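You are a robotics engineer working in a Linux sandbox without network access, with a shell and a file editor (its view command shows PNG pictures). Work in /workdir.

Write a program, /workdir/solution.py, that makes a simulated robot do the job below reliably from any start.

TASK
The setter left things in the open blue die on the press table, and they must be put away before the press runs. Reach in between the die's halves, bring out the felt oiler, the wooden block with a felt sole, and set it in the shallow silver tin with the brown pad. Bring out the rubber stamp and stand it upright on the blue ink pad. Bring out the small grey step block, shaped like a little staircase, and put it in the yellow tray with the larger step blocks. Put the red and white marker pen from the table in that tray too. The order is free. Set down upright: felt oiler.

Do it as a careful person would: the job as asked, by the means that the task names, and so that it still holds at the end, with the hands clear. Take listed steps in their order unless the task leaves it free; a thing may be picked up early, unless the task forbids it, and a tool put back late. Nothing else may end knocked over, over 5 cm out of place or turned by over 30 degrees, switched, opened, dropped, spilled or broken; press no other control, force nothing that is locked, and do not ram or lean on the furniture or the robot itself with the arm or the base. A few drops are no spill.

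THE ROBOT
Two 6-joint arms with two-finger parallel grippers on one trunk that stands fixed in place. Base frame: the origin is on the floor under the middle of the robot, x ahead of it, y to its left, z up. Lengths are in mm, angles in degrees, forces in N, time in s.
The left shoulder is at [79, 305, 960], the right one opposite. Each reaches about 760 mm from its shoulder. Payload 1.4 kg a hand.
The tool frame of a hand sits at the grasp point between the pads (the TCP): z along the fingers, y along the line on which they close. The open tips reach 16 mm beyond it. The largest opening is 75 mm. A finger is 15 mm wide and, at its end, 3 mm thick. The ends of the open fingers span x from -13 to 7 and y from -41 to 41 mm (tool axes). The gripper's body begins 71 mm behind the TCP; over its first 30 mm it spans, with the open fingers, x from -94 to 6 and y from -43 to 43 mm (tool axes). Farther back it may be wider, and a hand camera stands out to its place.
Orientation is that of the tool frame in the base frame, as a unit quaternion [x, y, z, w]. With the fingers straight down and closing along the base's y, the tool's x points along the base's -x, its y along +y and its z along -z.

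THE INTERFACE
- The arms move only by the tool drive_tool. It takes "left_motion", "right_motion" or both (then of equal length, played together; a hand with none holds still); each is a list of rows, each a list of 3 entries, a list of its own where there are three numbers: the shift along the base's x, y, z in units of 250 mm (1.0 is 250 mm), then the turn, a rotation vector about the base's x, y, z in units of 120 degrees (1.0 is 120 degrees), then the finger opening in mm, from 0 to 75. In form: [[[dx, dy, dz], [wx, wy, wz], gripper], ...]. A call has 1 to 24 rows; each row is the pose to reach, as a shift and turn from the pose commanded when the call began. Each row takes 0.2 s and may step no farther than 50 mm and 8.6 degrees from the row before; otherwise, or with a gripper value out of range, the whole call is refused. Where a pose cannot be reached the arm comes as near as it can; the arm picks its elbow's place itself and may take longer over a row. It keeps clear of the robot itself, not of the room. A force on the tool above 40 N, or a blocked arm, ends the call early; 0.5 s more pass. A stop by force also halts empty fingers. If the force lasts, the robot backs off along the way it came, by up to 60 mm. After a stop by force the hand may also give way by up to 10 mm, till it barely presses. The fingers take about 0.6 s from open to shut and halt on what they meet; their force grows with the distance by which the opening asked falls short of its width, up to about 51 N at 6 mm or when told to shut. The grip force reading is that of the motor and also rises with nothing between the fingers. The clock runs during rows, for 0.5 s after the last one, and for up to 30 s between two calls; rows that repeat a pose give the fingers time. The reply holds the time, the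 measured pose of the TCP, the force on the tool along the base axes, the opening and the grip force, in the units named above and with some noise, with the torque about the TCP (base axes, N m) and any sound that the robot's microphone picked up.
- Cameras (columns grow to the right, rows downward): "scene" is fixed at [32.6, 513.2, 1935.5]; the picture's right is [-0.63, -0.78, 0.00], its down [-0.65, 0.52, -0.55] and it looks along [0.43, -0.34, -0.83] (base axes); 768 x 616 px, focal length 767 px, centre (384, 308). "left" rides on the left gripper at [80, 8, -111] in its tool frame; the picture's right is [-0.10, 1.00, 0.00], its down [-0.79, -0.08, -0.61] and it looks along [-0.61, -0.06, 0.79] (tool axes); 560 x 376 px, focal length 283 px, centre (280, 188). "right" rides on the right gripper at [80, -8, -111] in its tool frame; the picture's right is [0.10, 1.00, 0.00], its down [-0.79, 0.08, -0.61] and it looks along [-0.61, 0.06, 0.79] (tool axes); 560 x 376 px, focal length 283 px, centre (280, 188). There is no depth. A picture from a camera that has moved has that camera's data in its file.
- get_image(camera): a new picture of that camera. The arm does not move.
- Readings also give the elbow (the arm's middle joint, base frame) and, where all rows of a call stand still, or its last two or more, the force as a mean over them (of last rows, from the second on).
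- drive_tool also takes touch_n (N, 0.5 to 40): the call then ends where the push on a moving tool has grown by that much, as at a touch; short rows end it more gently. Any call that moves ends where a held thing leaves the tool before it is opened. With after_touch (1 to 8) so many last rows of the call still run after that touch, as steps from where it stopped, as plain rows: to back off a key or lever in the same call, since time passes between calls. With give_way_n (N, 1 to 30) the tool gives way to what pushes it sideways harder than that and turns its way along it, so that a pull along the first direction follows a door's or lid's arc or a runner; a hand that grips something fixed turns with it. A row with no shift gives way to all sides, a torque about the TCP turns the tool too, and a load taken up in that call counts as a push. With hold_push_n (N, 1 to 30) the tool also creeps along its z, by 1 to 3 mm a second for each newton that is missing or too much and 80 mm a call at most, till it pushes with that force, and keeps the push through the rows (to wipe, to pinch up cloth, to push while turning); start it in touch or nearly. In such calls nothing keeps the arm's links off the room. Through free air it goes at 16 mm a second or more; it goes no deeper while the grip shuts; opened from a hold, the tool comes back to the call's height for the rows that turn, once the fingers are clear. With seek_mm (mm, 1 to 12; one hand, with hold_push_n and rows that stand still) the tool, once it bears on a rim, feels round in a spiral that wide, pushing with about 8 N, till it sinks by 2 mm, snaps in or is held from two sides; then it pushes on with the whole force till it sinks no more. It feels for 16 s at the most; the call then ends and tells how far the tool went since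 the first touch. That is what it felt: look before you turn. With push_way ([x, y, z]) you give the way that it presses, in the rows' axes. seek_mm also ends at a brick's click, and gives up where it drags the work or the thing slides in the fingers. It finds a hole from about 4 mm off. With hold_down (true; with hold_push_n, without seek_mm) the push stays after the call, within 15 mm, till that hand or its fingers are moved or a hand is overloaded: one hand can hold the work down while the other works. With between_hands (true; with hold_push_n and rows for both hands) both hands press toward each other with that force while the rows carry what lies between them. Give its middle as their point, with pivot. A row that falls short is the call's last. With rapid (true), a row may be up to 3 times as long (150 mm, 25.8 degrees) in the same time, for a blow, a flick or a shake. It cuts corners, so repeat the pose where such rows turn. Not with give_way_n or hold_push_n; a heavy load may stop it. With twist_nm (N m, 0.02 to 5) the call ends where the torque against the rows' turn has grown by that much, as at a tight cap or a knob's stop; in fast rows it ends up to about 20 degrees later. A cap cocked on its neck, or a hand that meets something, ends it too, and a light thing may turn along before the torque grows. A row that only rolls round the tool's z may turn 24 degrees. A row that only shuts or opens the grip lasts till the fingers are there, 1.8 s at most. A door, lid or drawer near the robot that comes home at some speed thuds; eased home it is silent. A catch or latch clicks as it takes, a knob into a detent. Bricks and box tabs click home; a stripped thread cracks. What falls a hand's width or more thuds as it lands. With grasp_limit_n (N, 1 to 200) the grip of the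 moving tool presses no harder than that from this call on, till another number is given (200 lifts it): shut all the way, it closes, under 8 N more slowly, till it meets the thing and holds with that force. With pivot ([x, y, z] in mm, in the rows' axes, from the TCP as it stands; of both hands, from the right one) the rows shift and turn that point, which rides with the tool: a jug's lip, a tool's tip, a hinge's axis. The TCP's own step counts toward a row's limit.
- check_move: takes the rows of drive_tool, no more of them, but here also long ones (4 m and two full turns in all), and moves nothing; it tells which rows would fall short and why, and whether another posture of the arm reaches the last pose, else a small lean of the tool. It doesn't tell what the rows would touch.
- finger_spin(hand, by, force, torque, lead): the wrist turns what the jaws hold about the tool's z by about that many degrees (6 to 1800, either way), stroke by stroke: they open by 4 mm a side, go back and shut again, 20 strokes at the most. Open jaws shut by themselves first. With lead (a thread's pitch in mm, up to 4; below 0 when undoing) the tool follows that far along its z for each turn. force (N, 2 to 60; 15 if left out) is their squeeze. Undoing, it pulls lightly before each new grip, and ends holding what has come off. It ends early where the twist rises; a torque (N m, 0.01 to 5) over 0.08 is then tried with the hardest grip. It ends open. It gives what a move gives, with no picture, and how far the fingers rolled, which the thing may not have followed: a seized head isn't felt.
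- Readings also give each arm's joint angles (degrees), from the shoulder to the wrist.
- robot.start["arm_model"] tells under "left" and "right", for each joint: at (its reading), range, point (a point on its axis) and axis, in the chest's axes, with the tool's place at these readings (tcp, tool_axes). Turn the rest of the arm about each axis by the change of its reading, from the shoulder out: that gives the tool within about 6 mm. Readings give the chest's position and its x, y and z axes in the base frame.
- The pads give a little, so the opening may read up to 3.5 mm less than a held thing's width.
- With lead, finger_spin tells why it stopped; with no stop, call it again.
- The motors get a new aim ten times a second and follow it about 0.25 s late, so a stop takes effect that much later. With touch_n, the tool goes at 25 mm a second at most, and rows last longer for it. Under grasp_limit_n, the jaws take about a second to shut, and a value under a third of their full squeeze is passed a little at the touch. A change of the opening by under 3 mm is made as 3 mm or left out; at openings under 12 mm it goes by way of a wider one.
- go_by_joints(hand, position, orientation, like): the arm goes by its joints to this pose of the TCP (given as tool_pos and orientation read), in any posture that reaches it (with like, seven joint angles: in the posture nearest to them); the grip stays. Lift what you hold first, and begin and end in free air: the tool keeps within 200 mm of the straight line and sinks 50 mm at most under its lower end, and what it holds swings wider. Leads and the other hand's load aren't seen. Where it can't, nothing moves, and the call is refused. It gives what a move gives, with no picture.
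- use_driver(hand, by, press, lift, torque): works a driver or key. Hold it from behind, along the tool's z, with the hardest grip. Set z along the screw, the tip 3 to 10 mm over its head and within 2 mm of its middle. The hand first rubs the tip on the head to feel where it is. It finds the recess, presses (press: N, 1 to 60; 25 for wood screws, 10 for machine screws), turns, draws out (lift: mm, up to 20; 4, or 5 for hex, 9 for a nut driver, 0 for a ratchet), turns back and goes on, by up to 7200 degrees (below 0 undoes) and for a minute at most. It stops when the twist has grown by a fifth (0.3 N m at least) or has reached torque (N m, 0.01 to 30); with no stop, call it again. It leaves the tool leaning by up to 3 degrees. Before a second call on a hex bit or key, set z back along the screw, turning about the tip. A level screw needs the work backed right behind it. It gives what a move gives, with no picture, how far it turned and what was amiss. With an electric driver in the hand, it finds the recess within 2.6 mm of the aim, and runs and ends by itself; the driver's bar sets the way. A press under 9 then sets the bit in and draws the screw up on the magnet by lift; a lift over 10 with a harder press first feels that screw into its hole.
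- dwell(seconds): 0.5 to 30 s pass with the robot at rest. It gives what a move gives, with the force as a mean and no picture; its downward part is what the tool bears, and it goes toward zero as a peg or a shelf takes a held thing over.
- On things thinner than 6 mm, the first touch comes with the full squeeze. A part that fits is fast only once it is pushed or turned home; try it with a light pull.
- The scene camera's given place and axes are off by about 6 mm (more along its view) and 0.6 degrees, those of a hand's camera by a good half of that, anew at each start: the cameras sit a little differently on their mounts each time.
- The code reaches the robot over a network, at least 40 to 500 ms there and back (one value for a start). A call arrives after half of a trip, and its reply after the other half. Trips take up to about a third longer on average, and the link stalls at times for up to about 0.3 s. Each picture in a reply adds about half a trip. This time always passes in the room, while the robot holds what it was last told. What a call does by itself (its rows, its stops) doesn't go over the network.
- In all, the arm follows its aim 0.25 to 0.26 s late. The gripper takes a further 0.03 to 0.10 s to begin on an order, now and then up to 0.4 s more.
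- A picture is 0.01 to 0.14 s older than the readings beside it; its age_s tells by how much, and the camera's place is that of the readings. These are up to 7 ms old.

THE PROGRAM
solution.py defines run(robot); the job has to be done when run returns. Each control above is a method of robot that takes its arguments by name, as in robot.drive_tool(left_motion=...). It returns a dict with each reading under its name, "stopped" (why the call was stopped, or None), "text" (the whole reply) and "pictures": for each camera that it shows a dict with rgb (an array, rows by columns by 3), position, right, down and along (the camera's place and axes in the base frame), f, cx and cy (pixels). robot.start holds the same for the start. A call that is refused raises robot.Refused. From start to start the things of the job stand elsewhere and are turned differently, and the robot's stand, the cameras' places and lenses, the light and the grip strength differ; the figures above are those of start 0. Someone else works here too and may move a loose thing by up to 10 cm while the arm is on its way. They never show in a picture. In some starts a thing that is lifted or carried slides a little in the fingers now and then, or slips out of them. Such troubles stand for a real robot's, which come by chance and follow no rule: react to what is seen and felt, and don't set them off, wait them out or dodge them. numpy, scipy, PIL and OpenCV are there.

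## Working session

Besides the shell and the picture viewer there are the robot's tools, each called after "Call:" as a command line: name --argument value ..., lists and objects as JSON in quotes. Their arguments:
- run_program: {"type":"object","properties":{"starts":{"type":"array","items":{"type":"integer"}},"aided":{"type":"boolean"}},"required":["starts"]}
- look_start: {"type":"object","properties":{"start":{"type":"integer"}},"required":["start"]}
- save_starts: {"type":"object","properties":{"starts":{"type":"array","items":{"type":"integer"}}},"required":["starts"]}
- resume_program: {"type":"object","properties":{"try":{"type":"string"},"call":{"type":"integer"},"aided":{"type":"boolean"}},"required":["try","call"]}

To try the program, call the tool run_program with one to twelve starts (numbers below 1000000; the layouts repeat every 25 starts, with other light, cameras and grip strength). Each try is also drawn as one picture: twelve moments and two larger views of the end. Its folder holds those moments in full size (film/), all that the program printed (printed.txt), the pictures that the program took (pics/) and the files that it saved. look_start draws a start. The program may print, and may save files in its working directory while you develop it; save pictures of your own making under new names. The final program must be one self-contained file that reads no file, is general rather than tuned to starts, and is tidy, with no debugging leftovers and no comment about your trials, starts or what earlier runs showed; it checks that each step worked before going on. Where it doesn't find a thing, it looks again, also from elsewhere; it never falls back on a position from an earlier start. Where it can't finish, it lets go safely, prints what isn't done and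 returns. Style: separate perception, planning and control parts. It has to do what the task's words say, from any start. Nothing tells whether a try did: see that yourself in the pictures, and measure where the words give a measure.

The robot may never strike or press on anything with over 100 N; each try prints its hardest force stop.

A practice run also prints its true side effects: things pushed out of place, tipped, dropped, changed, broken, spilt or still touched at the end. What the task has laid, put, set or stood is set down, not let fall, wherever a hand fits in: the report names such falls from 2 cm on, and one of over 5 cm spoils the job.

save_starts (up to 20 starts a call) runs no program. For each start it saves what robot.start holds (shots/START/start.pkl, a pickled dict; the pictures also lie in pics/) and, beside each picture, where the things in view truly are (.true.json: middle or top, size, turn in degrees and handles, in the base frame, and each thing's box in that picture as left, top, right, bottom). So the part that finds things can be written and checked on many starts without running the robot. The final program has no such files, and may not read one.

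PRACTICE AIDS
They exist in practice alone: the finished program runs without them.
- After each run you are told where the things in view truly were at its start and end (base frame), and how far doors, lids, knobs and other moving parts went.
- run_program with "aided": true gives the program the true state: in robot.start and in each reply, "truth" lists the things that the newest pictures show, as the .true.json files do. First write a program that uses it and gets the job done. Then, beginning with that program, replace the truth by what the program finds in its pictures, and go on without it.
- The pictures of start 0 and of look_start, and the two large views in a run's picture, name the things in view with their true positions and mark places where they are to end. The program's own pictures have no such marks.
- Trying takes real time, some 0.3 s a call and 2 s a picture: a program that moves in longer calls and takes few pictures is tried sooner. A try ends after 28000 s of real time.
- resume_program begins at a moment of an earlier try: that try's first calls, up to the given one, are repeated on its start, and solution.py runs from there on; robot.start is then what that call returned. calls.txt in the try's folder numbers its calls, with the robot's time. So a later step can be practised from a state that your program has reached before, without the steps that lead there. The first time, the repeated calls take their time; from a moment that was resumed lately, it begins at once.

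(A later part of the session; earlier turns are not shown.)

```bash
cd /workdir; cat src/45_search.py
```

```text
GOOD, SURE, EXPECTED = 0.62, 0.76, 0.06
GRAZING = 0.12
WOOD_AND_FELT_HUES = (66, 75)


class Match(namedtuple("Match", "quality pose share rise", defaults=[0.0])):
    """How well a thing fits at a pose, how much of it is in view, and how much higher it seems."""

    @property
    def good(self):
        return (self.quality > GOOD and self.share > 0.3) or (self.quality > 0.88 and self.share > 0.15)

    @property
    def worth(self):
        return self.quality * self.share ** 0.25


NO_MATCH = Match(0.0, None, 0.0)


def best_of(*results):
    return max(results, key=lambda result: result.worth, default=NO_MATCH)


def over(points, body):
    """Which points lie within the outline that a box-shaped body has from above."""
    return (np.abs(body.pose.inward(points)) < body.shape.corners.max(0))[..., :2].all(-1)


def within(points, tray):
    """Which points are inside the tray, below its rim."""
    return over(points, tray) & (points[..., 2] < tray.corners[:, 2].max())


def find_press(picture):
    """The press in a scene picture, or None; the picture's camera is corrected by it."""
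    given, trials = picture.camera, []
    for x, y in grid(range(480, 760, 90), range(-450, 451, 90)):
        guess = Guess.around(Pose([x, y, TABLE_HEIGHT]), [35, 35, 0, 0, 0, 2])
        outline = Outline.of_shape(picture, PRESS, guess, most=250)
        if len(outline) > 80:
            trials.append((Fit(picture, Guess(given), [outline]).coarse(BLURS[:1], 400), guess.pose))
    results = []
    for _, pose in sorted(trials, key=lambda trial: -trial[0])[:4]:
        picture.camera = given
        camera = Guess.around(given, [4, 4, 6, 0.45, 0.45, 0.45], given.R)
        guess = Guess.around(pose, [15, 15, 0, 0, 0, 1])
        Fit(picture, camera, [Outline.of_shape(picture, PRESS, guess)]).coarse()
        outline = Outline.of_shape(picture, PRESS, guess, most=900)
        Fit(picture, camera, [outline]).fine()
        results.append((outline.quality(picture), guess.pose, camera.pose))
    quality, pose, picture.camera = max(results, key=lambda result: result[0], default=(0, None, given))
    return Body(PRESS, pose) if quality > 0.45 else None


def level_places(bodies, spacing=12.0):
    """Points on the free, level tops of the bodies, as far into the press as a hand can reach."""
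    places = []
    for body in bodies:
        for solid in body.shape.solids:
            low, high = solid.low, np.minimum(solid.high, (200, np.inf, np.inf))
            if (high - low)[:2].min() > 48 and body.pose.R[2, 2] > 0.95:
                places.append(body.pose.outward(grid(
                    *[np.arange(low[k] + spacing / 2, high[k], spacing) for k in (0, 1)], [high[2]])))
    places = np.vstack(places)
    places = places[(places[:, 2] > TABLE_HEIGHT - 1) & (places[:, 2] < TABLE_HEIGHT + DIE_HEIGHT + 5)]
    for body in bodies:
        places = places[body.distance(places + 8 * UP) > 4]
    return places


def steepness(picture, places):
    """The sine of the angle by which the camera looks down on the places."""
    return unit(picture.camera.p - places)[..., 2]


def sight_spreads(picture, place, spread):
    """Level axes along and across the line of sight, and how loosely a picture fixes each."""
    return (about_z(heading(place - picture.camera.p)),
            spread / np.array([max(steepness(picture, place), 0.4), 1.0]))


def likely_places(picture, kind, rest, places, screens, count):
    """The places that show a patch of the kind's key paint; the first ones are a little preferred."""
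    key = kind.solids[0]
    raised = places + rest.outward([kind.middle, key.middle])[:, 2].max() * UP
    seen = picture.sees(raised, screens) & (steepness(picture, places) > (0 if kind.key else GRAZING))
    places, raised, chosen = places[seen], raised[seen], []
    pixels, ring = picture.project(raised)[:, None], about_z(np.arange(0, 360, 45))[:, :2, 0]
    radii = picture.f / picture.depth(raised)[:, None, None] * key.radius
    inner, outer = (picture.read(LAYERS.index(kind.key or "busy"), pixels + share * radii * ring, 3.0).mean(1)
                    for share in (0.3, 1.5))
    scores = inner - 0.6 * outer + np.linspace(0 if kind.key else 0.4, 0, len(places))
    while len(chosen) < count and len(scores) and scores.max() > 0.08:
        chosen.append(places[scores.argmax()])
        axes, reach = sight_spreads(picture, chosen[-1], 0.6 * key.radius)
        distances = np.linalg.norm(((places - chosen[-1]) @ axes)[:, :2] / reach, axis=1)
        scores *= np.where(distances < 5, 0.8 if kind.key else 1, 1) * (distances > 1)
    return chosen


def blurs_for(picture, kind, pose):
    """The blurs that suit the size at which the thing appears."""
    size = kind.radius * picture.f / max(picture.depth(pose.p), 30)
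    return BLURS if size > 55 else BLURS[1:]


def fitted(picture, kind, guess, screens, widely=True):
    """Move the guess onto the thing in the picture; gives its outline there."""
    camera = Guess(picture.camera)
    outline = Outline.of_shape(picture, kind, guess, screens, most=150)
    if len(outline) >= 12:
        fit = Fit(picture, camera, [outline])
        if widely:
            fit.coarse(blurs_for(picture, kind, guess.pose), 600)
        else:
            fit.fine((5, 4))
        outline = Outline.of_shape(picture, kind, guess, screens)
    if len(outline) >= 12:
        Fit(picture, camera, [outline]).fine((4, 3, 2))
    return outline


def match(picture, kind, pose, screens, spread=4.0):
    """Fit a thing that rests near the pose and at its height, behind the screens.

    On the tin, a thing of its pad's colour has to fit better.
    """
    axes, spreads = sight_spreads(picture, pose.p, spread)
    doubt = 0.14 * any(body.shape is TIN and kind.key == TIN.key and over(pose.p, body) for body in screens)
    results = []
    for widely in (False, True):
        guess = Guess.around(pose, [*spreads, 1.5 + spread / 8, 0, 0, 3 + spread / 4], axes)
        outline, rise = fitted(picture, kind, guess, screens, widely), guess.value[2]
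        results.append(Match(outline.quality(picture) - doubt, guess.pose.shifted(-rise * UP), outline.share, rise))
    near, far = results
    return far if far.worth > near.worth + 0.03 else near


def with_felt_side(picture, pose, screens):
    """The oiler's outline fits in four ways; gives the one that puts the felt where it is yellower."""
    ways = grid(*[np.linspace(-1, 1, 11)] * 3)
    ways = ways[(np.abs(ways) == 1).sum(1) == 1]
    points = pose.outward(OILER.middle + ways * (OILER.corners.max(0) - OILER.middle))
    facing = (unit(picture.camera.p - points) @ pose.R * np.trunc(ways)).sum(1).clip(0)
    weights = facing * picture.sees(points + 2 * UP, screens) * ~picture.at(picture.glare, points)
    _, across, along = picture.at(blurred(picture.tones, 1.0), points).T
    felt = 2 * ramp(np.degrees(np.arctan2(along, across)), *WOOD_AND_FELT_HUES) - 1
    poses = pose @ Pose(OILER.middle, turns(AHEAD, np.arange(0, 360, 90))) @ Pose(-OILER.middle)
    in_felt = poses.inverse().outward(points)[..., 2] < OILER.solids[0].high[2]
    scores = np.where(in_felt, felt, -felt) @ weights / max(weights.sum(), 1)
    log("  felt", scores * 100)
    return poses[np.argmax(scores + (0.1, 0, 0, 0))]


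def in_hand(picture, held, hand):
    """The match of a held thing, which may have slid between the fingers and swung about their line."""
    def doubt(pose):
        slide, swing = held.pose.inverse().apart(pose.inverse())
        return 0.12 * max(ramp(swing, 6, 18), ramp(slide, 8, 20))

    def refitted(poses):
        results = []
        for pose, widely in itertools.product(poses, (False, True)):
            guess = Guess.around(pose, [5, 2.5, 5, 2.5, 6, 2.5])
            outline = fitted(picture, kind, guess, [hand], widely)
            results.append(Match(outline.contrast(picture) - doubt(guess.pose), guess.pose, outline.share))
        return results

    kind, trials = held.shape.unpainted(), []
    near = best_of(*refitted([held.pose]))
    if near.quality > SURE and doubt(near.pose) < 0.03:
        return near
    for x, z, swing in grid(range(-24, 25, 12), range(-24, 25, 12), range(-72, 73, 18)):
        guess = Guess.around(Pose(R=turns(LEFT, swing)) @ held.pose.shifted((x, 0, z)), [5, 1.5, 5, 0, 7, 0])
        if np.hypot(x, z) < 30 and Body(kind, guess.pose).distance(grid([0], [0], (0, 12))).min() < 4:
            outline = Outline.of_shape(picture, kind, guess, [hand], most=95)
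            if len(outline) >= 12:
                trials.append((Fit(picture, Guess(picture.camera), [outline]).coarse(BLURS[1:], 200), guess.pose))
    trials.sort(key=lambda trial: -trial[0])
    far = best_of(*refitted([pose for _, pose in trials[:16]]), near)
    middle = far.pose.outward(kind.middle)
    swung = Pose(middle, turns(LEFT, [-24, -12, 12, 24])) @ far.pose.shifted(-middle)
    return best_of(far, *refitted(swung))


def overlaps(body, others, depth=5.0):
    """Whether a body reaches into any of the others."""
    points = np.vstack([body.corners, body.cores])
    return any(other.distance(points).min() < -depth or
               (other.shape is not PRESS and body.distance(other.cores).min() < -1) for other in others)


def first_fit(picture, kind, pose):
    """A quick fit of a thing that lies roughly at the pose, as (score, pose)."""
    axes, spreads = sight_spreads(picture, pose.p, max(8, kind.solids[0].radius / 4))
    guess = Guess.around(pose, [*spreads, 0, 0, 0, 7], axes)
    outline = Outline.of_shape(picture, kind, guess, most=95)
    if len(outline) < 12:
        return 0.0, pose
    if kind.key:
        score = Fit(picture, Guess(picture.camera), [outline]).coarse(blurs_for(picture, kind, pose)[:2], 160)
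        return score * outline.share ** 0.5, guess.pose
    steps = np.linspace(-1.5, 1.5, int(np.clip(14 * picture.f / picture.depth(pose.p), 6, 15)))
    shifts = grid(steps, steps) * spreads @ axes.T[:2]
    scores = outline.distinctness(picture, shifts)
    return scores.max() * outline.share ** 0.5, pose.shifted(shifts[scores.argmax()])


def judged(picture, kind, pose, screens):
    """The match of a thing at a place where it was not expected."""
    result = match(picture, kind, pose, screens)
    if result.share < (0.3 if kind.key else 0.5) or overlaps(Body(kind, result.pose), screens, 8):
        return NO_MATCH
    outline = Outline.of_shape(picture, kind, Guess(result.pose.shifted(result.rise * UP)), screens)
    if kind.key or len(outline) < 12:
        return result
    return result._replace(quality=result.quality + outline.distinctness(picture, np.zeros((1, 3)))[0] / 2 - 0.19)


def search(picture, kind, places, screens, rests, count):
    """The best fit of a thing at any of the places, lying in any of the given ways."""
    trials, results = [], []
    for place in likely_places(picture, kind, rests[0][0], places, screens, count):
        for rest, period in rests:
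            for yaw in range(0, period, 20 if kind.key else 12):
                pose = Pose(place, about_z(yaw)) @ rest
                pose = pose.shifted((place - pose.outward(kind.solids[0].middle)) * (1, 1, 0))
                trials.append(first_fit(picture, kind, pose))
    trials.sort(key=lambda trial: -trial[0])
    poses = (pose for score, pose in trials if score > 0 and not overlaps(Body(kind, pose), screens, 8))
    for count in (8 if kind.key else 24, 4, 2):
        results += [judged(picture, kind, pose, screens) for pose in itertools.islice(poses, count)]
        poses = [result.pose for result in sorted(results, key=lambda result: -result.worth) if result.share]
    return best_of(*results)
```

```bash
cd /workdir; cat src/47_eyes.py
```

```text
MOST_BLOCKS = 6
CHANGED = 0.14

# Places at which to look for a thing, the likeliest first; how many looks they are worth,
# from which of the sides, and how much a match there is favoured.
Lead = namedtuple("Lead", "places looks side credit", defaults=[1, 0, 0.0])


class Room:
    """What is known of the press and the loose things.

    Things that were handled may have tipped over; dropped ones are not found again yet,
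    and strays were found at another place than they were left.
    """

    def __init__(self, press):
        self.press, self.things, self.blocks = press, {}, []
        self.handled, self.dropped, self.strays = set(), set(), set()
        self.last_places, self.vacated = {}, []

    def bodies(self, without=None):
        return [self.press, *self.blocks,
                *[body for kind, body in self.things.items() if kind is not without]]

    def put(self, kind, pose):
        """Note where a thing is; what lies in the tray goes along with it."""
        if kind is TRAY and TRAY in self.things:
            tray = self.things[TRAY]
            for body in self.bodies(TRAY)[1:]:
                if within(body.middle, tray):
                    body.pose = pose @ tray.pose.inverse() @ body.pose
        self.things[kind] = Body(kind, pose)

    def forget(self, kind):
        if kind in self.things:
            self.last_places[kind] = self.things.pop(kind).middle

    def places_for(self, kind, near=None, reach=np.inf):
        """The places on which a thing can lie, those nearest to a point first."""
        places = level_places(self.bodies(kind) if kind in CARRIED else [self.press])
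        if kind not in CARRIED:
            places = places[places[:, 2] < TABLE_HEIGHT + 5]
        elif kind in IN_DIE and kind not in self.handled:
            places = places[places[:, 2] > TABLE_HEIGHT + DIE_HEIGHT / 2]
        if near is None:
            return places
        distances = np.linalg.norm(places - near, axis=1)
        return places[np.argsort(distances)[:(distances < reach).sum()]]

    def unmistakable(self, kind, places):
        """The places without those where a large step block could be taken for the small one."""
        if kind is BLOCK and TRAY in self.things:
            return places[~within(places, self.things[TRAY])]
        return places


class Eyes:
    """Takes the pictures and keeps the room and the arms' errors up to date from them."""

    def __init__(self, robot, arms):
        self.robot, self.arms = robot, arms
        self.room = self.scene_camera = self.newest_picture = self.memory = None

    def _take(self, camera):
        return Picture(self.robot.get_image(camera=camera)["pictures"][camera])

    def learn_mount(self, arm):
        """Find where the camera truly sits on the hand, from the open fingers that it sees."""
        arm.rest(1.0)
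        picture = self._take(arm.side)
        arm.stated_mount = arm.linkage.forward(arm.reading).inverse() @ picture.camera
        camera = Guess.around(arm.stated_mount, [3, 3, 4.5, 0.35, 0.35, 0.35], arm.stated_mount.R)
        picture.camera = camera.pose
        fingers = Outline.of_lines(FINGER_LINES * (1, arm.mirror, 1))
        fit = Fit(picture, camera, [fingers])
        fit.coarse()
        fit.fine()
        quality = fingers.contrast(picture)
        log("mount", arm.side, camera.value, round(quality, 2))
        if quality > arm.mount_quality:
            arm.mount, arm.mount_quality = camera.pose, quality

    def scene_picture(self):
        picture = self._take("scene")
        picture.camera = self.scene_camera or picture.camera
        for arm in self.arms:
            middles, radii = arm.balls_at(arm.joints, arm.balls())
            for middle, radius in zip(middles, radii + 10):
                if picture.depth(middle) > 100:
                    picture.cover(middle + radius * about_z(np.arange(0, 360, 45))[:, 0]
                                  @ picture.camera.R.T, 0)
        return picture

    def find_press(self):
        picture = self.scene_picture()
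        press = find_press(picture)
        if press:
            self.room, self.scene_camera = Room(press), picture.camera
        return press is not None

    def look_over_scene(self, wanted=()):
        """Check the known things in the scene picture and look for the wanted ones."""
        picture = self.newest_picture = self.scene_picture()
        seen = self._recognise(picture, wanted, faint=(BLOCK,))
        if TRAY in seen:
            self._find_blocks(picture, TRAY in wanted)
        return seen

    def remember_scene(self, wanted=()):
        """Look over the scene and keep the picture, to tell later what has changed."""
        self.look_over_scene(wanted)
        self.memory, self.room.vacated = (self.newest_picture, dict(self.room.things)), []

    def leads(self, kind):
        """Where to look for a thing: where the scene has changed, where its camera can't see, elsewhere."""
        room, picture, (earlier, then) = self.room, self.scene_picture(), self.memory
        places = room.places_for(kind, room.last_places.get(kind, room.press.pose.p))
        middles = places + 14 * UP
        seen = picture.sees(middles, room.bodies(kind)) & earlier.shows(middles)
        change = picture.changes(earlier, middles) * seen * np.linspace(1, 0.5, len(places))
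        moved = [bodies[other] for other in then for bodies in (then, room.things) if other in room.things
                 and max(then[other].pose.apart(room.things[other].pose)) > 10]
        for body in room.vacated + moved:
            picture.cover(body.corners, 5)
        seen &= picture.shows(middles)
        change[~seen] *= 0.2
        spots = []
        while change.max() > CHANGED and len(spots) < 4:
            distances = np.linalg.norm(places - places[change.argmax()], axis=1)
            log("  spot", places[change.argmax()], round(change.max(), 2))
            spots.append(Lead(places[np.argsort(distances)[:(distances < 60).sum()]],
                              credit=EXPECTED * seen[change.argmax()]))
            change[distances < 60] = 0
        return (spots[:2] + [spot._replace(side=1) for spot in spots[:1] if spot.credit] + spots[2:]
                + [Lead(room.unmistakable(kind, each), 6) for each in (places[~seen], places)])

    def unseen(self, places):
        """The places that the last picture from a hand did not show well."""
        picture = self.newest_picture
        seen = (picture.sees(places + 14 * UP, self.room.bodies()) & (picture.depth(places) < 400)
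                & (steepness(picture, places) > 2 * GRAZING))
        return places[~seen]

    def look_from_hand(self, arm, wanted=(), lead=None):
        """Check and look for things with a hand's camera, which also tells where the hand truly is."""
        for _ in range(2):
            picture = self.newest_picture = self._take(arm.side)
            if arm.note_camera(picture.camera) < 1.5:
                break
        picture.camera = arm.mount
        hand = Body(hand_shape(arm.gap, arm.mirror), Pose())
        if arm.held:
            grip = in_hand(picture, arm.held, hand)
            log("  grip", round(grip.quality, 2), round(grip.share, 2), *arm.held.pose.inverse().offset(grip.pose.inverse()))
            if grip.quality > 0.55 and grip.share > 0.3:
                arm.held = Body(arm.held.shape, grip.pose)
        for body in filter(None, (hand, arm.held)):
            for solid in body.shape.solids:
                picture.cover(body.pose.outward(solid.points), 3)

        room, camera = self.room, arm.camera_guess()
        registered = self._register(picture, camera)
        seen, guesses = self._recognise(picture, wanted, lead=lead), {}
        for kind, result in seen.items():
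            guesses[kind] = Guess.around(result.pose, [20, 20, 0.4, 0, 0, 10])
            guesses[kind].value[2] = result.rise
        outlines = [Outline.of_shape(picture, kind, guess, room.bodies(kind)) for kind, guess in guesses.items()]
        if registered:
            outlines.append(Outline.of_shape(picture, PRESS, Guess(room.press.pose), room.bodies()[1:], 500))
        if sum(map(len, outlines)) > 20:
            covariance = Fit(picture, camera, outlines).fine((3, 3, 2))
            arm.correct(camera.value, covariance[:len(camera.value), :len(camera.value)])
            for kind, guess in guesses.items():
                room.put(kind, guess.pose.shifted(-guess.value[2] * UP))
        if TRAY in seen:
            self._find_blocks(picture, TRAY in wanted)
        trace(picture, self.room, arm, registered, seen)
        return seen

    def _register(self, picture, camera):
        """Correct a hand camera's pose by the press; tells whether that worked."""
        press, *others = self.room.bodies()
        picture.camera = camera.pose
        for stage in (Fit.coarse, Fit.fine):
            outline = Outline.of_shape(picture, PRESS, Guess(press.pose), others)
            if len(outline) < 40:
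                break
            stage(Fit(picture, camera, [outline]))
        else:
            log("  register", round(outline.quality(picture), 2), len(outline), camera.value)
            if outline.quality(picture) > 0.45:
                return True
        camera.value = 0 * camera.value
        picture.camera = camera.pose
        return False

    def _recognise(self, picture, wanted, faint=(), lead=None):
        """The matches of the kinds that the picture shows, each noted at its place.

        A thing that is plainly no longer at its place, and is found nowhere else, is forgotten.
        """
        room, seen = self.room, {}
        for kind in LOOSE:
            known, screens = room.things.get(kind), room.bodies(kind)
            if kind is TRAY:
                screens = [body for body in screens if not (known and within(body.middle, known))]
            result, missed = NO_MATCH, kind in wanted
            if known:
                result = match(picture, kind, known.pose, screens)
                result = result._replace(quality=result.quality + EXPECTED)
                steep = steepness(picture, known.middle) > 0.5
                gone = kind.key and steep and result.share > 0.7 and result.quality < 0.55
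                missed = gone or (missed and result.share > 0.3)
                if missed and result.quality < SURE:
                    result = best_of(result, match(picture, kind, known.pose, screens, 13.0))
            if missed and not result.good:
                log("  miss", kind.name, round(result.quality, 2), round(result.share, 2))
                result = self._search(picture, kind, screens, None if known or kind.key else lead)
            if result.good and kind is OILER and kind in room.strays:
                result = result._replace(pose=with_felt_side(picture, result.pose, screens))
            if known and result.share or kind in wanted:
                log("  see", kind.name, round(result.quality, 2), round(result.share, 2))
            if result.good and (kind not in faint or result.quality > SURE):
                room.put(kind, result.pose)
                seen[kind] = result
            elif missed and kind not in faint:
                room.forget(kind)
        return seen

    def _search(self, picture, kind, screens, lead):
        """Look for a thing where the lead says, else around its known place, else everywhere."""
        room = self.room
        around = (room.things[kind].middle, 150) if kind in room.things else ()
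        lead = lead or Lead(room.unmistakable(kind, room.places_for(kind, *around)))
        count = 6 if kind.key else 36
        result = search(picture, kind, lead.places, screens, kind.rests[:1], count)
        if kind in room.handled:
            room.strays.add(kind)
            if result.quality < SURE and len(kind.rests) > 1:
                tipped = search(picture, kind, lead.places, screens, kind.rests[1:], count // 2 + 1)
                if tipped.worth > result.worth + 0.05 * (kind not in room.dropped):
                    result = tipped
        return result._replace(quality=result.quality + lead.credit)

    def _find_blocks(self, picture, look_for_more):
        room = self.room
        for block in room.blocks:
            result = match(picture, LARGE_BLOCK, block.pose,
                           [body for body in room.bodies() if body is not block])
            if result.good:
                block.pose = result.pose
        for _ in range(MOST_BLOCKS - len(room.blocks) if look_for_more else 0):
            screens = room.bodies()
            places = level_places(screens[1:], 8.0)
            places = places[within(places, room.things[TRAY])]
            result = search(picture, LARGE_BLOCK, places, screens, LARGE_BLOCK.rests, 3)
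            log("  large", round(result.quality, 2), round(result.share, 2))
            if not result.good:
                break
            room.blocks.append(Body(LARGE_BLOCK, result.pose))
```

```bash
cd /workdir; cat src/30_kinematics.py src/50_planning.py
```

```text
# ----------------------------------------------------------------------------
# Kinematics of one arm
# ----------------------------------------------------------------------------

JOINTS = [0, 1, 3, 4, 5, 6]


class Linkage:
    """An arm with an upright first joint, three parallel ones and a two-joint wrist."""

    def __init__(self, model, chest):
        self.zero = np.array(model["at"])[JOINTS]
        self.low, self.high = np.array(model["range"])[JOINTS].T
        self.points = chest.outward(np.array(model["point"])[JOINTS])
        self.axes = unit(np.array(model["axis"])[JOINTS] @ chest.R.T)
        tool_axes = Rotation.from_matrix(np.array(model["tool_axes"]).T).as_matrix()
        self.tool = chest @ Pose(model["tcp"], tool_axes)
        self.wrist = self.points[4] + self.axes[4] * ((self.points[5] - self.points[4]) @ self.axes[4])

    def links(self, joints):
        """How each link has moved from where it is at the model's readings."""
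        motions, motion = [], Pose()
        for k, (point, axis) in enumerate(zip(self.points, self.axes)):
            R = turns(axis, joints[..., k] - self.zero[k])
            motion = motion @ Pose(point - R @ point, R)
            motions.append(motion)
        return motions

    def forward(self, joints):
        return self.links(joints)[-1] @ self.tool

    def balls(self, joints, hand):
        """The middles and radii of balls that fill the arm, with those of its hand."""
        _, shoulder, elbow, knuckle, motor, _ = self.points
        parts = [(1, np.linspace(shoulder, elbow, 6), 42), (2, np.linspace(elbow, knuckle, 6), 42),
                 (3, [motor + k * unit(motor - self.wrist) for k in (8, 40)], 35),
                 (5, self.tool.outward(hand[:, :3]), hand[:, 3])]
        links = self.links(joints)
        return (np.concatenate([links[k].outward(middles) for k, middles, _ in parts], axis=-2),
                np.concatenate([np.broadcast_to(radii, len(middles)) for _, middles, radii in parts]))

    def twists(self, joints, point):
        """The shift of a point of the tool, and its turn, for a degree of each joint."""
        links = self.links(joints)
        axes = np.array([link.R @ axis for link, axis in zip(links, self.axes)])
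        origins = np.array([link.outward(origin) for link, origin in zip(links, self.points)])
        return np.c_[np.radians(np.cross(axes, point - origins)), axes]

    def inverse(self, poses):
        """The joint angles for tool poses, elbow up; NaN where they are out of reach."""
        base, shoulder, elbow, knuckle = self.points[:4]
        upright, hinge, _, _, swing, roll = self.axes
        motion = poses @ self.tool.inverse()
        wrist = motion.outward(self.wrist) - base
        first = angle_about(upright, self.wrist - base, wrist)
        undo = turns(upright, -first)
        R, wrist = undo @ motion.R, rotated(undo, wrist) + base

        along, across = hinge @ roll, hinge @ np.cross(swing, roll)
        aside = (R @ roll) @ hinge / np.hypot(along, across)
        fifth = np.degrees(np.arcsin(aside.clip(-1, 1)) * np.sign(across) - np.arctan(along / across))
        pitch = angle_about(hinge, turns(swing, fifth) @ roll, R @ roll)
        sixth = angle_about(roll, hinge @ R, turns(swing, -fifth) @ hinge)

        span = wrist - turns(hinge, pitch) @ (self.wrist - knuckle) - shoulder
        upper, fore = elbow - shoulder, knuckle - elbow
        cosine = ((span ** 2).sum(-1) - upper @ upper - fore @ fore) / (
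            2 * np.linalg.norm(upper) * np.linalg.norm(fore))
        bend = np.degrees(np.arccos(np.where(np.abs(cosine) < 1, cosine, np.nan)))
        third = bend - angle_about(hinge, upper, fore)
        second = angle_about(hinge, upper + turns(hinge, third) @ fore, span)
        change = np.stack([first, second, third, pitch - second - third, fifth, sixth], -1)
        middle = (self.low + self.high) / 2
        return middle + wrapped(self.zero + change - middle)


# ----------------------------------------------------------------------------
# Planning: where to look from, how to grip, where to set down and which way to go
# ----------------------------------------------------------------------------

# Places to set a thing down: its poses and their costs; the heights over them from which it is
# lowered, down to which the hand has to be free, and at which it may be let go; the hand's lean.
Places = namedtuple("Places", "poses costs hover free drop lean", defaults=[55, 0, 12, 40])
Grip = namedtuple("Grip", "pose hold width cost opening")
Option = namedtuple("Option", "cost arm grip place")
RELEASE_PLAY = 12.0


def pointing(pitch, yaw):
    """The tool's orientation, raised by pitch from straight down and turned by yaw."""
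    return about_z(yaw) @ turns(LEFT, 180 - np.asarray(pitch, float))


def levelness(tool):
    """1 for a hand that points level with its camera under it, 0 for one far from that."""
    return ramp(-tool.R[..., 2, 0], 0.75, 0.95)


def backed_off(tool, share=1.0):
    """The pose from which the hand comes to a grip, and to which it withdraws.

    A level hand also nods there, unless it is high up: that lifts the camera under it.
    """
    low = 1 - ramp(tool.p[..., 2] - TABLE_HEIGHT - DIE_HEIGHT, 20, 45)
    return Pose(tool.p + share * (26 * UP - 60 * tool.R[..., 2]),
                tool.R @ turns(LEFT, 12 * min(share, 1) * levelness(tool) * low))


def raised(tool, height):
    """The pose to which a thing is lifted; a level hand tips up and back, which needs no more reach."""
    tip = levelness(tool) * height
    return Pose(tool.p + height * UP - 0.3 * tip[..., None] * tool.R[..., 2], tool.R @ turns(LEFT, -tip / 7))


def pick_poses(tool):
    return [tool, backed_off(tool, 0.4), backed_off(tool), raised(tool, 20)]


def strain(arm, joints):
    """The cost of postures; without end near the joints' limits and the stretched arm."""
    joints = joints - arm.error[:6]
    margin = np.minimum(joints - arm.linkage.low, arm.linkage.high - joints)
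    base, _, elbow, _, swing, roll = np.moveaxis(joints, -1, 0)
    fine = (margin.min(-1) > 3) & (elbow > 27) & (np.abs(swing - 90) < 66) & (np.abs(base) < 110)
    cost = (3 * np.exp(-margin.clip(0) / 7).sum(-1) + 6 * np.exp((27 - elbow) / 9)
            + ((swing - 90) / 40) ** 2 + (roll / 110) ** 2)
    return np.where(fine, cost, np.inf)


def leeway(middles, radii, bodies):
    """How far each ball stays from the bodies, beyond what it has to."""
    points = middles.reshape(-1, 3)
    gaps = np.min([body.distance(points, 80.0) for body in bodies + [STAND]], axis=0)
    return gaps.reshape(middles.shape[:-1]) - radii - 8 * ramp(radii, 3, 20)


def clearances(arm, joints, hand, bodies):
    return leeway(*arm.balls_at(joints, hand), bodies)


def crowding(slack, radii):
    """The cost of the balls' leeway; without end where one has none."""
    weights = 1.2 + 3 * ramp(radii, 12, 21)
    return np.where(slack.min(-1) > -0.5, np.exp(-slack.clip(0) / 7) @ weights, np.inf)


def thinned(costs, most):
    """The indices of the finite costs, lowest first; of too many, the higher ones are left out more often."""
    order = np.argsort(costs)[:np.isfinite(costs).sum()]
    if len(order) <= most:
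        return order
    shares = np.linspace(0, 1, most)
    return order[(shares * most + shares ** 2 * (len(order) - 1 - most)).astype(int)]


def cheapest(arm, tools, costs, passing, hand, bodies):
    """The tool poses that the arm can take and pass, best first, as (cost, index)."""
    costs = costs + strain(arm, arm.joints_for(tools))
    order, few = thinned(costs, 30000), hand[::-5]
    bounds = np.full(len(costs), np.inf)
    for first in range(0, len(order), 3000):
        batch = order[first:first + 3000]
        middles = passing(tools[batch])[0].outward(few[:, :3])
        bounds[batch] = costs[batch] + 2.5 * crowding(leeway(middles, few[:, 3], bodies), few[:, 3])
    order, ready = thinned(bounds, 3000), []
    for first in range(0, len(order), 100):
        batch = order[first:first + 100]
        while ready and ready[0][0] < bounds[batch[0]] + 4 + first / 100:
            yield heapq.heappop(ready)
        joints = np.stack([arm.joints_for(poses) for poses in passing(tools[batch])], 1)
        strains = strain(arm, joints)
        fine = np.isfinite(strains).all(1)
        if fine.any():
            middles, radii = arm.balls_at(joints[fine], hand)
            totals = (costs[batch[fine]] + strains[fine].max(1) - strains[fine, 0]
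                      + crowding(leeway(middles, radii, bodies).min(1), radii))
            for total, index in zip(totals, batch[fine]):
                if np.isfinite(total):
                    heapq.heappush(ready, (total, index))
    yield from sorted(ready)


class FloorMap:
    """How far each point of a level surface is from its rim and from what stands on it."""

    CELL, CORNER, CELLS = 2.0, np.array([100.0, -1300.0]), (1300, 500)

    def __init__(self, bodies, level):
        free = np.zeros(self.CELLS, np.uint8)
        parts = [(body.pose.outward(solid.points), solid) for body in bodies for solid in body.shape.solids]
        for points, solid in sorted(parts, key=lambda part: part[0][:, 2].max()):
            top = points[:, 2].max()
            if top > level - 2.5 and points[:, 2].min() < level + 130:
                cv2.fillConvexPoly(free, cv2.convexHull(self._cells(points)),
                                   int(top < level + 2.5 and solid.paint != "black"))
        self.room = cv2.distanceTransform(free, cv2.DIST_L2, 3) * self.CELL

    def _cells(self, points):
        cells = ((points[..., :2] - self.CORNER) / self.CELL).round()
        return cells.astype(np.int32)

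    def room_at(self, points):
        cells = self._cells(points).clip(0, np.array(self.CELLS[::-1]) - 1)
        return self.room[cells[..., 1], cells[..., 0]]


class Planner:
    def __init__(self, room, arms):
        self.room, self.arms = room, arms

    @staticmethod
    def _free_places(kind, bodies, points, rests, least, wanted):
        """Poses at the points that leave some room around the thing, and their costs."""
        floor = FloorMap(bodies, points.p[0, 2])
        points = points[floor.room_at(points.p) > least + 8]
        poses, costs = [], []
        for (rest, cost), yaw in itertools.product(rests, range(0, 360, 15)):
            trials = points @ (Pose(R=about_z(yaw)) @ rest)
            clearance = floor.room_at(trials.outward(kind.skin)).min(-1)
            poses.append(trials[clearance > least])
            costs.append(cost + 10 * np.exp((least - clearance[clearance > least]) / wanted))
        return Pose.joined(poses), np.concatenate(costs)

    def goals(self, kind, home):
        """Sets of places at which a thing counts as put away in its home, the best set first."""
        body = self.room.things[home]
        if home is not TRAY:
            yaws = grid((0, 180) if home is INK_PAD else (0, 90, 180, 270), (-16, -8, 0, 8, 16))
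            costs = (yaws[:, 1] / 8) ** 2 + 4 * (yaws[:, 0] % 180 > 0)
            return [Places(body.pose @ Pose(home.solids[0].high * UP, about_z(yaws.sum(1))), costs)]
        rests = [kind.resting_on(sole) for sole in turns(AHEAD, np.arange(-120, 121, 10)) @ DOWN]
        rests += [rest for rest, _ in kind.rests[3:]]
        heights = np.array([rest.outward(kind.middle)[2] for rest in rests])
        rests = list(zip(rests, heights - heights.min()))
        floor, anywhere = (
            self._free_places(kind, bodies, body.pose @ Pose(grid(xs, ys, [4])), rests, 2, 6)
            for bodies, xs, ys in ((self.room.bodies(kind), range(-66, 67, 6), range(-96, 97, 4)),
                                   ([body], range(-40, 41, 20), range(-60, 61, 20))))
        return ([Places(*floor, hover=88, free=free, drop=42) for free in (10, 21, 32)]
                + [Places(*anywhere, hover=100, free=46, drop=58)])

    def waysides(self, kind, near):
        """Free places on the table at which a thing can be left for another grip."""
        points = grid(TABLE_EDGE + np.array([50, 65, 80, 110, 150, 190]), range(-900, 901, 15), [0])
        rests = [(rest, 12 * (rest.R[2, 2] < 0.9)) for rest, _ in kind.rests]
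        poses, costs = self._free_places(kind, self.room.bodies(kind), self.room.press.pose @ Pose(points),
                                         rests, 8, 12)
        return Places(poses, costs + np.linalg.norm(poses.p - near, axis=1) / 100, lean=110)

    def is_free(self, arm, pose, margin=5.0):
        """Whether the arm can take the pose with some room to spare."""
        joints = arm.joints_for(pose)
        return bool(np.isfinite(strain(arm, joints))
                    and clearances(arm, joints, arm.balls(), self.room.bodies()).min() > margin)

    def below(self, point):
        """Where a thing that falls from the point comes to lie."""
        places = level_places([self.room.press])
        places = places[places[:, 2] < max(point[2], TABLE_HEIGHT + 5)]
        return places[np.linalg.norm((places - point)[:, :2], axis=1).argmin()] + 15 * UP

    def picks(self, arm, thing, grips, most):
        """The best of the grips with which the arm can take the thing, or None."""
        tools = thing.pose @ grips.poses
        picks = list(itertools.islice(cheapest(
            arm, tools, grips.costs + 10 * ramp(tools.R[:, 2, 2], 0, 0.2), pick_poses,
            hand_balls(grips.opening), self.room.bodies(thing.shape)), most))
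        if not picks:
            return None
        costs, chosen = map(np.array, zip(*picks))
        return chosen_grips(grips, chosen)._replace(costs=costs)

    def placings(self, arm, kind, grips, costs, places, width):
        """The ways to set a thing down with any of the grips, best first."""
        def passing(tool):
            low = tool.shifted(places.free * UP)
            return [low, backed_off(low, 0.3), backed_off(low, 0.6), backed_off(low),
                    low.shifted(places.hover * 0.4 * UP), tool.shifted(places.hover * UP)]

        down = -np.einsum("pk,gk->pg", places.poses.R[:, 2], grips.R[..., 2])
        near = np.linalg.norm(places.poses.p - arm.linkage.points[0], axis=1)[:, None] < 720
        place, grip = np.nonzero((down > np.cos(np.radians(places.lean))) & near)
        totals = costs[grip] + places.costs[place] + 8 * (1 - down[place, grip])
        kept = thinned(totals, 120000)
        place, grip = place[kept], grip[kept]
        for cost, k in cheapest(arm, places.poses[place] @ grips[grip], totals[kept], passing,
                                hand_balls(min(FULL_OPENING, width + RELEASE_PLAY)), self.room.bodies(kind)):
            yield Option(cost, arm, grip[k], places.poses[place[k]])

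    def _options(self, thing, grips, places):
        """The ways to bring the thing to one of the places in one grip, best first."""
        def with_arm(arm):
            picks = self.picks(arm, thing, grips, 150 if len(places.poses) < 100 else 36)
            if picks:
                for option in self.placings(arm, thing.shape, picks.holds, picks.costs, places, picks.widths.max()):
                    yield option._replace(grip=Grip(*chosen_grips(picks, option.grip)))

        return heapq.merge(*map(with_arm, self.arms), key=lambda option: option.cost)

    def first_move(self, thing, grips, goals, stops):
        """The first grip of a way to the goals with so many stops on the table, or None."""
        if not stops:
            return next((option for places in goals for option in self._options(thing, grips, places)), None)
        kind, tried, plans = thing.shape, [], []
        for option in self._options(thing, grips, self.waysides(kind, goals[-1].poses.p.mean(0))):
            if any(far < 70 and angle < 35 for far, angle in map(option.place.apart, tried)):
                continue
            tried.append(option.place)
            rest = self.first_move(Body(kind, option.place), kind.grips[0], goals, stops - 1)
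            if rest:
                plans.append(option._replace(cost=option.cost + rest.cost))
            if len(plans) >= (4 if stops == 1 else 1) or len(tried) >= 16:
                break
        return min(plans, key=lambda option: option.cost, default=None)

    def next_move(self, kind, home):
        """The first grip of the plainest way to a thing's home and its number of stops, or None."""
        goals = self.goals(kind, home)
        for grips, stops in itertools.product(kind.grips, range(3)):
            move = self.first_move(self.room.things[kind], grips, goals, stops)
            if move:
                return move, stops
        return None, 0

    def lookouts(self, arm, thing, tool):
        """At most one free pose well before a grip, with as much of the thing in view as may be."""
        share, nod, sink = grid((2.0, 1.5), (0, 8, 16, 24), (0, 20, 40)).T
        poses = Pose.joined([backed_off(tool, each) for each in share]) @ Pose(R=turns(LEFT, nod))
        poses = poses.shifted(-(sink * levelness(tool))[:, None] * UP)
        cameras = poses @ arm.mount
        sights = cameras.inverse().outward(thing.corners)
        unseen = (np.abs(sights[..., :2]) > sights[..., 2:] * (0.85, 0.56)).any(-1)
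        unseen = np.mean(unseen | [self.room.press.entry(eye, thing.corners + 3 * UP) < 1 for eye in cameras.p], -1)
        flat = 1 - ramp(unit(cameras.p - thing.pose.p)[:, 2], 0.05, 0.2)
        ranked = cheapest(arm, poses, 30 * unseen + 10 * flat + nod / 8 + sink / 20 - 4 * share,
                          lambda pose: [pose], hand_balls(FULL_OPENING), self.room.bodies())
        return [poses[k] for _, k in itertools.islice(ranked, 1)]

    def viewpoints(self, target, ignoring):
        """Poses from which a hand's camera sees the point from different sides, best first, as (arm, pose)."""
        options, screens = [], self.room.bodies(ignoring)
        spots = target + np.vstack([np.eye(3), -np.eye(3)]) * (20, 20, 10)
        for arm in [arm for arm in self.arms if arm.held] or self.arms:
            pitch, yaw, distance = grid(range(-15, 80, 5), range(-90, 91, 15), range(210, 380, 32)).T
            R = pointing(pitch, yaw + heading(target - arm.linkage.points[0]))
            sight = R @ arm.mount.R @ unit(np.array([0, -0.33, 1]))
            eyes = target - distance[:, None] * sight
            tools = Pose(eyes - R @ arm.mount.p, R)
            hidden = np.mean([np.min([body.entry(spot, eyes) for body in screens], 0) < 1 for spot in spots], 0)
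            costs = (2 / np.maximum(-sight[:, 2], 0.05) + np.abs(distance - 240) / 30
                     + 6 * arm.parked + np.abs(yaw) / 30 + 30 * hidden)
            ranked = cheapest(arm, tools, costs, lambda tool: [tool, tool.shifted(-15 * UP)],
                              arm.balls(), self.room.bodies())
            options += [(cost, sight[k], arm, tools[k]) for cost, k in itertools.islice(ranked, 100)]
        views = []
        for option in sorted(options, key=lambda option: option[0]):
            if all(option[1] @ view[1] < 0.95 for view in views):
                views.append(option)
        return [view[2:] for view in views]

    def route(self, arm, goal):
        """A smooth, free path of joint angles from the arm's posture to the goal, or None."""
        start, hand, bodies = arm.joints, arm.balls(), self.room.bodies()
        random = np.random.default_rng(0)
        t = np.linspace(0, 1, 31)[:, None]
        line = start + t * (goal - start)
        bows = np.hstack([3 * t * (1 - t) ** 2, 3 * t ** 2 * (1 - t)])
        ends = clearances(arm, line[[0, -1]], hand, bodies)
        best = (np.inf, None)
        for spread, count in ((0, 1), (10, 30), (22, 40), (22, 40), (40, 60), (40, 60), (40, 60)):
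            bends = random.normal(size=(count, 2, 6)) + random.normal(size=(count, 1, 6))
            paths = line + bows @ (bends * spread * (0.5, 0.8, 0.8, 0.8, 0.3, 0.3))
            worst = strain(arm, paths[:, 2:-2]).max(1)
            paths = paths[np.isfinite(worst) | (spread == 0)]
            if not len(paths):
                continue
            tools = arm.pose_at(paths)
            gone = np.linalg.norm(np.diff(tools.p, axis=1, prepend=tools.p[:, :1]), axis=2).cumsum(1)[..., None]
            wanted = np.minimum(np.minimum(ends[0] + 0.2 * gone, ends[1] + 0.2 * (gone[:, -1:] - gone)), 22)
            slack = clearances(arm, paths, hand, bodies)
            short = (wanted - slack).max((1, 2)).clip(0)
            costs = gone[:, -1, 0] / 40 + short + np.abs(paths - line).max((1, 2)) / 10
            if arm.held:
                beyond = TABLE_EDGE + 50 - self.room.press.pose.inward(tools.p)[..., 0]
                costs += beyond.max(1).clip(0) / 5 + tools.p[..., 2].mean(1) / 12
            costs[(slack < np.minimum(wanted - 2, 5)).any((1, 2))] = np.inf
            k = costs.argmin()
            if costs[k] < best[0]:
                best = (costs[k], paths[k], short[k])
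            if best[1] is not None and best[2] < (3 if spread < 20 else 8) and (spread or not arm.held):
                break
        return best[1]
```

```bash
cd /workdir; cat src/60_control.py
```

```text
# ----------------------------------------------------------------------------
# Control: driving one arm and its fingers
# ----------------------------------------------------------------------------

class Setback(Exception):
    """A step did not work out."""


class Stopped(Setback):
    """The robot ended a move early."""


class Blocked(Setback):
    """The tool came down on something before it was at its aim."""


class Hopeless(Setback):
    """A step failed in every way that there is to take it."""


class Arm:
    """One arm.

    error holds what the pictures tell of its joints' offsets and its shift; lag is the shift
    and the turn of the latest commands that the soft joints have not followed.
    """

    ROW_LENGTH, ROW_ANGLE, MOST_ROWS = 38.0, 6.8, 22

    def __init__(self, robot, side):
        self.robot, self.side, self.mirror = robot, side, 1 if side == "left" else -1
        chest = Pose(robot.start["chest position"], np.array(robot.start["chest axes"]).T)
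        self.linkage = Linkage(robot.start["arm_model"][side], chest)
        self.error, self.covariance = np.zeros(9), np.diag([1.5] + [1.7] * 5 + [7, 7, 3]) ** 2
        self.mount = self.stated_mount = self.held = self.lost_at = None
        self.mount_quality, self.opening, self.parked = -1.0, FULL_OPENING, False
        self._note(robot.start)
        self.last_seen, self.lag = self.reading, np.zeros((2, 3))

    def _note(self, reply):
        self.reading = np.array(reply[f"{self.side}_joint angles"])[JOINTS]
        self.gap = float(np.clip(reply[f"{self.side}_finger_gap"], 0, FULL_OPENING))
        self.force = np.array(reply[f"{self.side}_contact_force"])

    @property
    def joints(self):
        return self.reading + self.error[:6]

    @property
    def pose(self):
        return self.pose_at(self.joints)

    @property
    def bears(self):
        """Whether the tool is pushed up by more than the joints' friction accounts for."""
        return self.force[2] > (6.5 if self.held else 10)

    def pose_at(self, joints):
        return self.linkage.forward(joints).shifted(self.error[6:])

    def joints_for(self, poses):
        return self.linkage.inverse(poses.shifted(-self.error[6:]))

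    def balls(self):
        """Balls that fill the hand and what it holds, in the tool frame."""
        if not self.held:
            return hand_balls(self.gap)
        skin = self.held.pose.outward(self.held.shape.skin[::2])
        return np.vstack([hand_balls(self.gap), np.c_[skin, np.full(len(skin), 3.0)]])

    def balls_at(self, joints, hand):
        middles, radii = self.linkage.balls(joints, hand)
        return middles + self.error[6:], radii

    def note_camera(self, stated):
        """Take the posture from a picture; gives how far the camera has crept since."""
        crept = np.linalg.norm((self.linkage.forward(self.reading) @ self.stated_mount).p - stated.p)
        self.reading = self.linkage.inverse(stated @ self.stated_mount.inverse())
        return crept

    def camera_guess(self):
        """The camera's pose; it grows less sure as the arm moves between pictures."""
        doubt = 0.25 + 0.75 * ramp(np.abs(self.reading - self.last_seen).max(), 0, 60)
        self.covariance = self.covariance + np.diag(doubt * np.array([0.6] * 6 + [1.5] * 3)) ** 2
        self.last_seen, camera = self.reading, self.pose @ self.mount
        twists = np.vstack([self.linkage.twists(self.joints, camera.p - self.error[6:]), np.eye(3, 6)])
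        return Guess(camera, twists, self.covariance)

    def correct(self, change, covariance):
        self.error, self.covariance = self.error + change, covariance

    def rest(self, seconds):
        self._note(self.robot.dwell(seconds=seconds))

    def _drive(self, shifts, spins, **options):
        """One call; tells whether it ran to its end, or else stopped at a touch."""
        rows = [[(shift / 250).tolist(), (spin / 120).tolist(), float(self.opening)]
                for shift, spin in zip(shifts, spins)]
        start = self.pose
        try:
            reply = self.robot.drive_tool(**{f"{self.side}_motion": rows}, **options)
        except self.robot.Refused as refusal:
            raise Setback(f"the robot refused a move ({refusal})") from None
        self._note(reply)
        self.lag = (self.lag + (shifts[-1], spins[-1]) - start.offset(self.pose)) * (not reply["stopped"])
        record(self, reply, len(rows))
        touched = "touch_n" in options and "as was asked" in (reply["stopped"] or "")
        if self.held and reply["stopped"] and not touched:
            self.rest(1.0)
        if self.held and self.gap < 8:
            lost, self.held, self.lost_at = self.held.shape, None, self.pose.p
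            raise Setback(f"the {lost.name} slipped out of the fingers")
        if reply["stopped"] and not touched:
            raise Stopped(f"the {self.side} arm was stopped ({reply['stopped']})")
        return not touched

    def follow(self, path, pace=1.0, **options):
        """Go along a path of joint angles, easing in and out of every call."""
        self.parked = False
        path = path - self.error[:6]
        poses = self.linkage.forward(path)
        steps = poses[:-1].inverse() @ poses[1:]
        lengths, angles = Pose().apart(steps)
        effort = np.r_[0, np.maximum(lengths / self.ROW_LENGTH, angles / self.ROW_ANGLE).cumsum()]
        rows = max(2.0, effort[-1] * np.pi / 2 / pace + 1)
        calls = int(np.ceil(rows / self.MOST_ROWS))
        eased = (1 - np.cos(np.linspace(0, np.pi, int(np.ceil(rows / calls)) + 1))) / 2
        for call in range(calls):
            marks = effort[-1] * (call + np.r_[eased, 1, 1]) / calls
            poses = self.linkage.forward(np.transpose([np.interp(marks, effort, angle) for angle in path.T]))
            if not self._drive(*poses[0].offset(poses[1:]), **options):
                return False
        return True

    def slide(self, target, pace=0.6, **options):
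        """Move the tool in a straight line."""
        start = self.pose
        shift, spin = start.offset(target)
        shares = np.linspace(0, 1, 9)
        path = self.joints_for(Pose(start.p + shares[:, None] * shift,
                                    np.array([turn(share * spin) for share in shares]) @ start.R))
        path = path[np.logical_and.accumulate(np.isfinite(path).all(1))]
        if len(path) < 2:
            raise Setback(f"the {self.side} arm cannot reach that far")
        return self.follow(path, pace, **options)

    def ease_off(self):
        """Take back the part of the command that the tool has not followed."""
        rows = np.clip((np.linalg.norm(self.lag, axis=1) / (8, 2)).max(), 2, self.MOST_ROWS)
        shares = np.r_[np.linspace(0, 1, int(rows) + 1)[1:], 1][:, None]
        self._drive(shares * -self.lag[0], shares * -self.lag[1])

    def settle(self, target, within=2.5):
        """Go to the target and work off what the soft joints leave between it and the tool."""
        self.lag = np.zeros((2, 3))
        for _ in range(5):
            if max(self.pose.apart(target)) < within:
                break
            self.slide(target)
            if self.bears and self.pose.p[2] > target.p[2] + within:
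                self.ease_off()
                raise Blocked(f"something is in the way of the {self.side} hand")
        log("  settled", *self.pose.offset(target))
        if self.pose.apart(target)[0] > within + 10:
            self.ease_off()
            raise Setback(f"the {self.side} arm does not get to its aim")

    def lift(self, height):
        """Raise the tool; under a load the joints give, so that it follows only after some steps."""
        start, aim = self.pose, raised(self.pose, height + 8)
        for _ in range(16):
            with contextlib.suppress(Stopped):
                self.slide(aim, pace=0.4)
            if self.pose.p[2] > start.p[2] + height:
                return
            aim = self.pose.shifted(raised(start, 10).p - start.p)
        raise Setback(f"the {self.side} hand does not come up")

    def lower(self, target, beyond):
        """Lower the tool until it bears on something, at most so far beyond the target."""
        stalls, self.lag = 0, np.zeros((2, 3))
        for _ in range(10):
            height = self.pose.p[2]
            free = self.slide(target.shifted((min(height - target.p[2], 0) - 7) * UP), touch_n=14.0)
            above = self.pose.p[2] - target.p[2]
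            log("  lower", round(above, 1), self.force)
            stalls = 0 if height - self.pose.p[2] > 2 else stalls + (1 if free and above > 3 else 3)
            if stalls >= 3 or above < -beyond or self.bears:
                break

    def set_fingers(self, opening, **options):
        self.opening = opening
        self._drive(np.zeros((3, 3)), np.zeros((3, 3)), **options)
```

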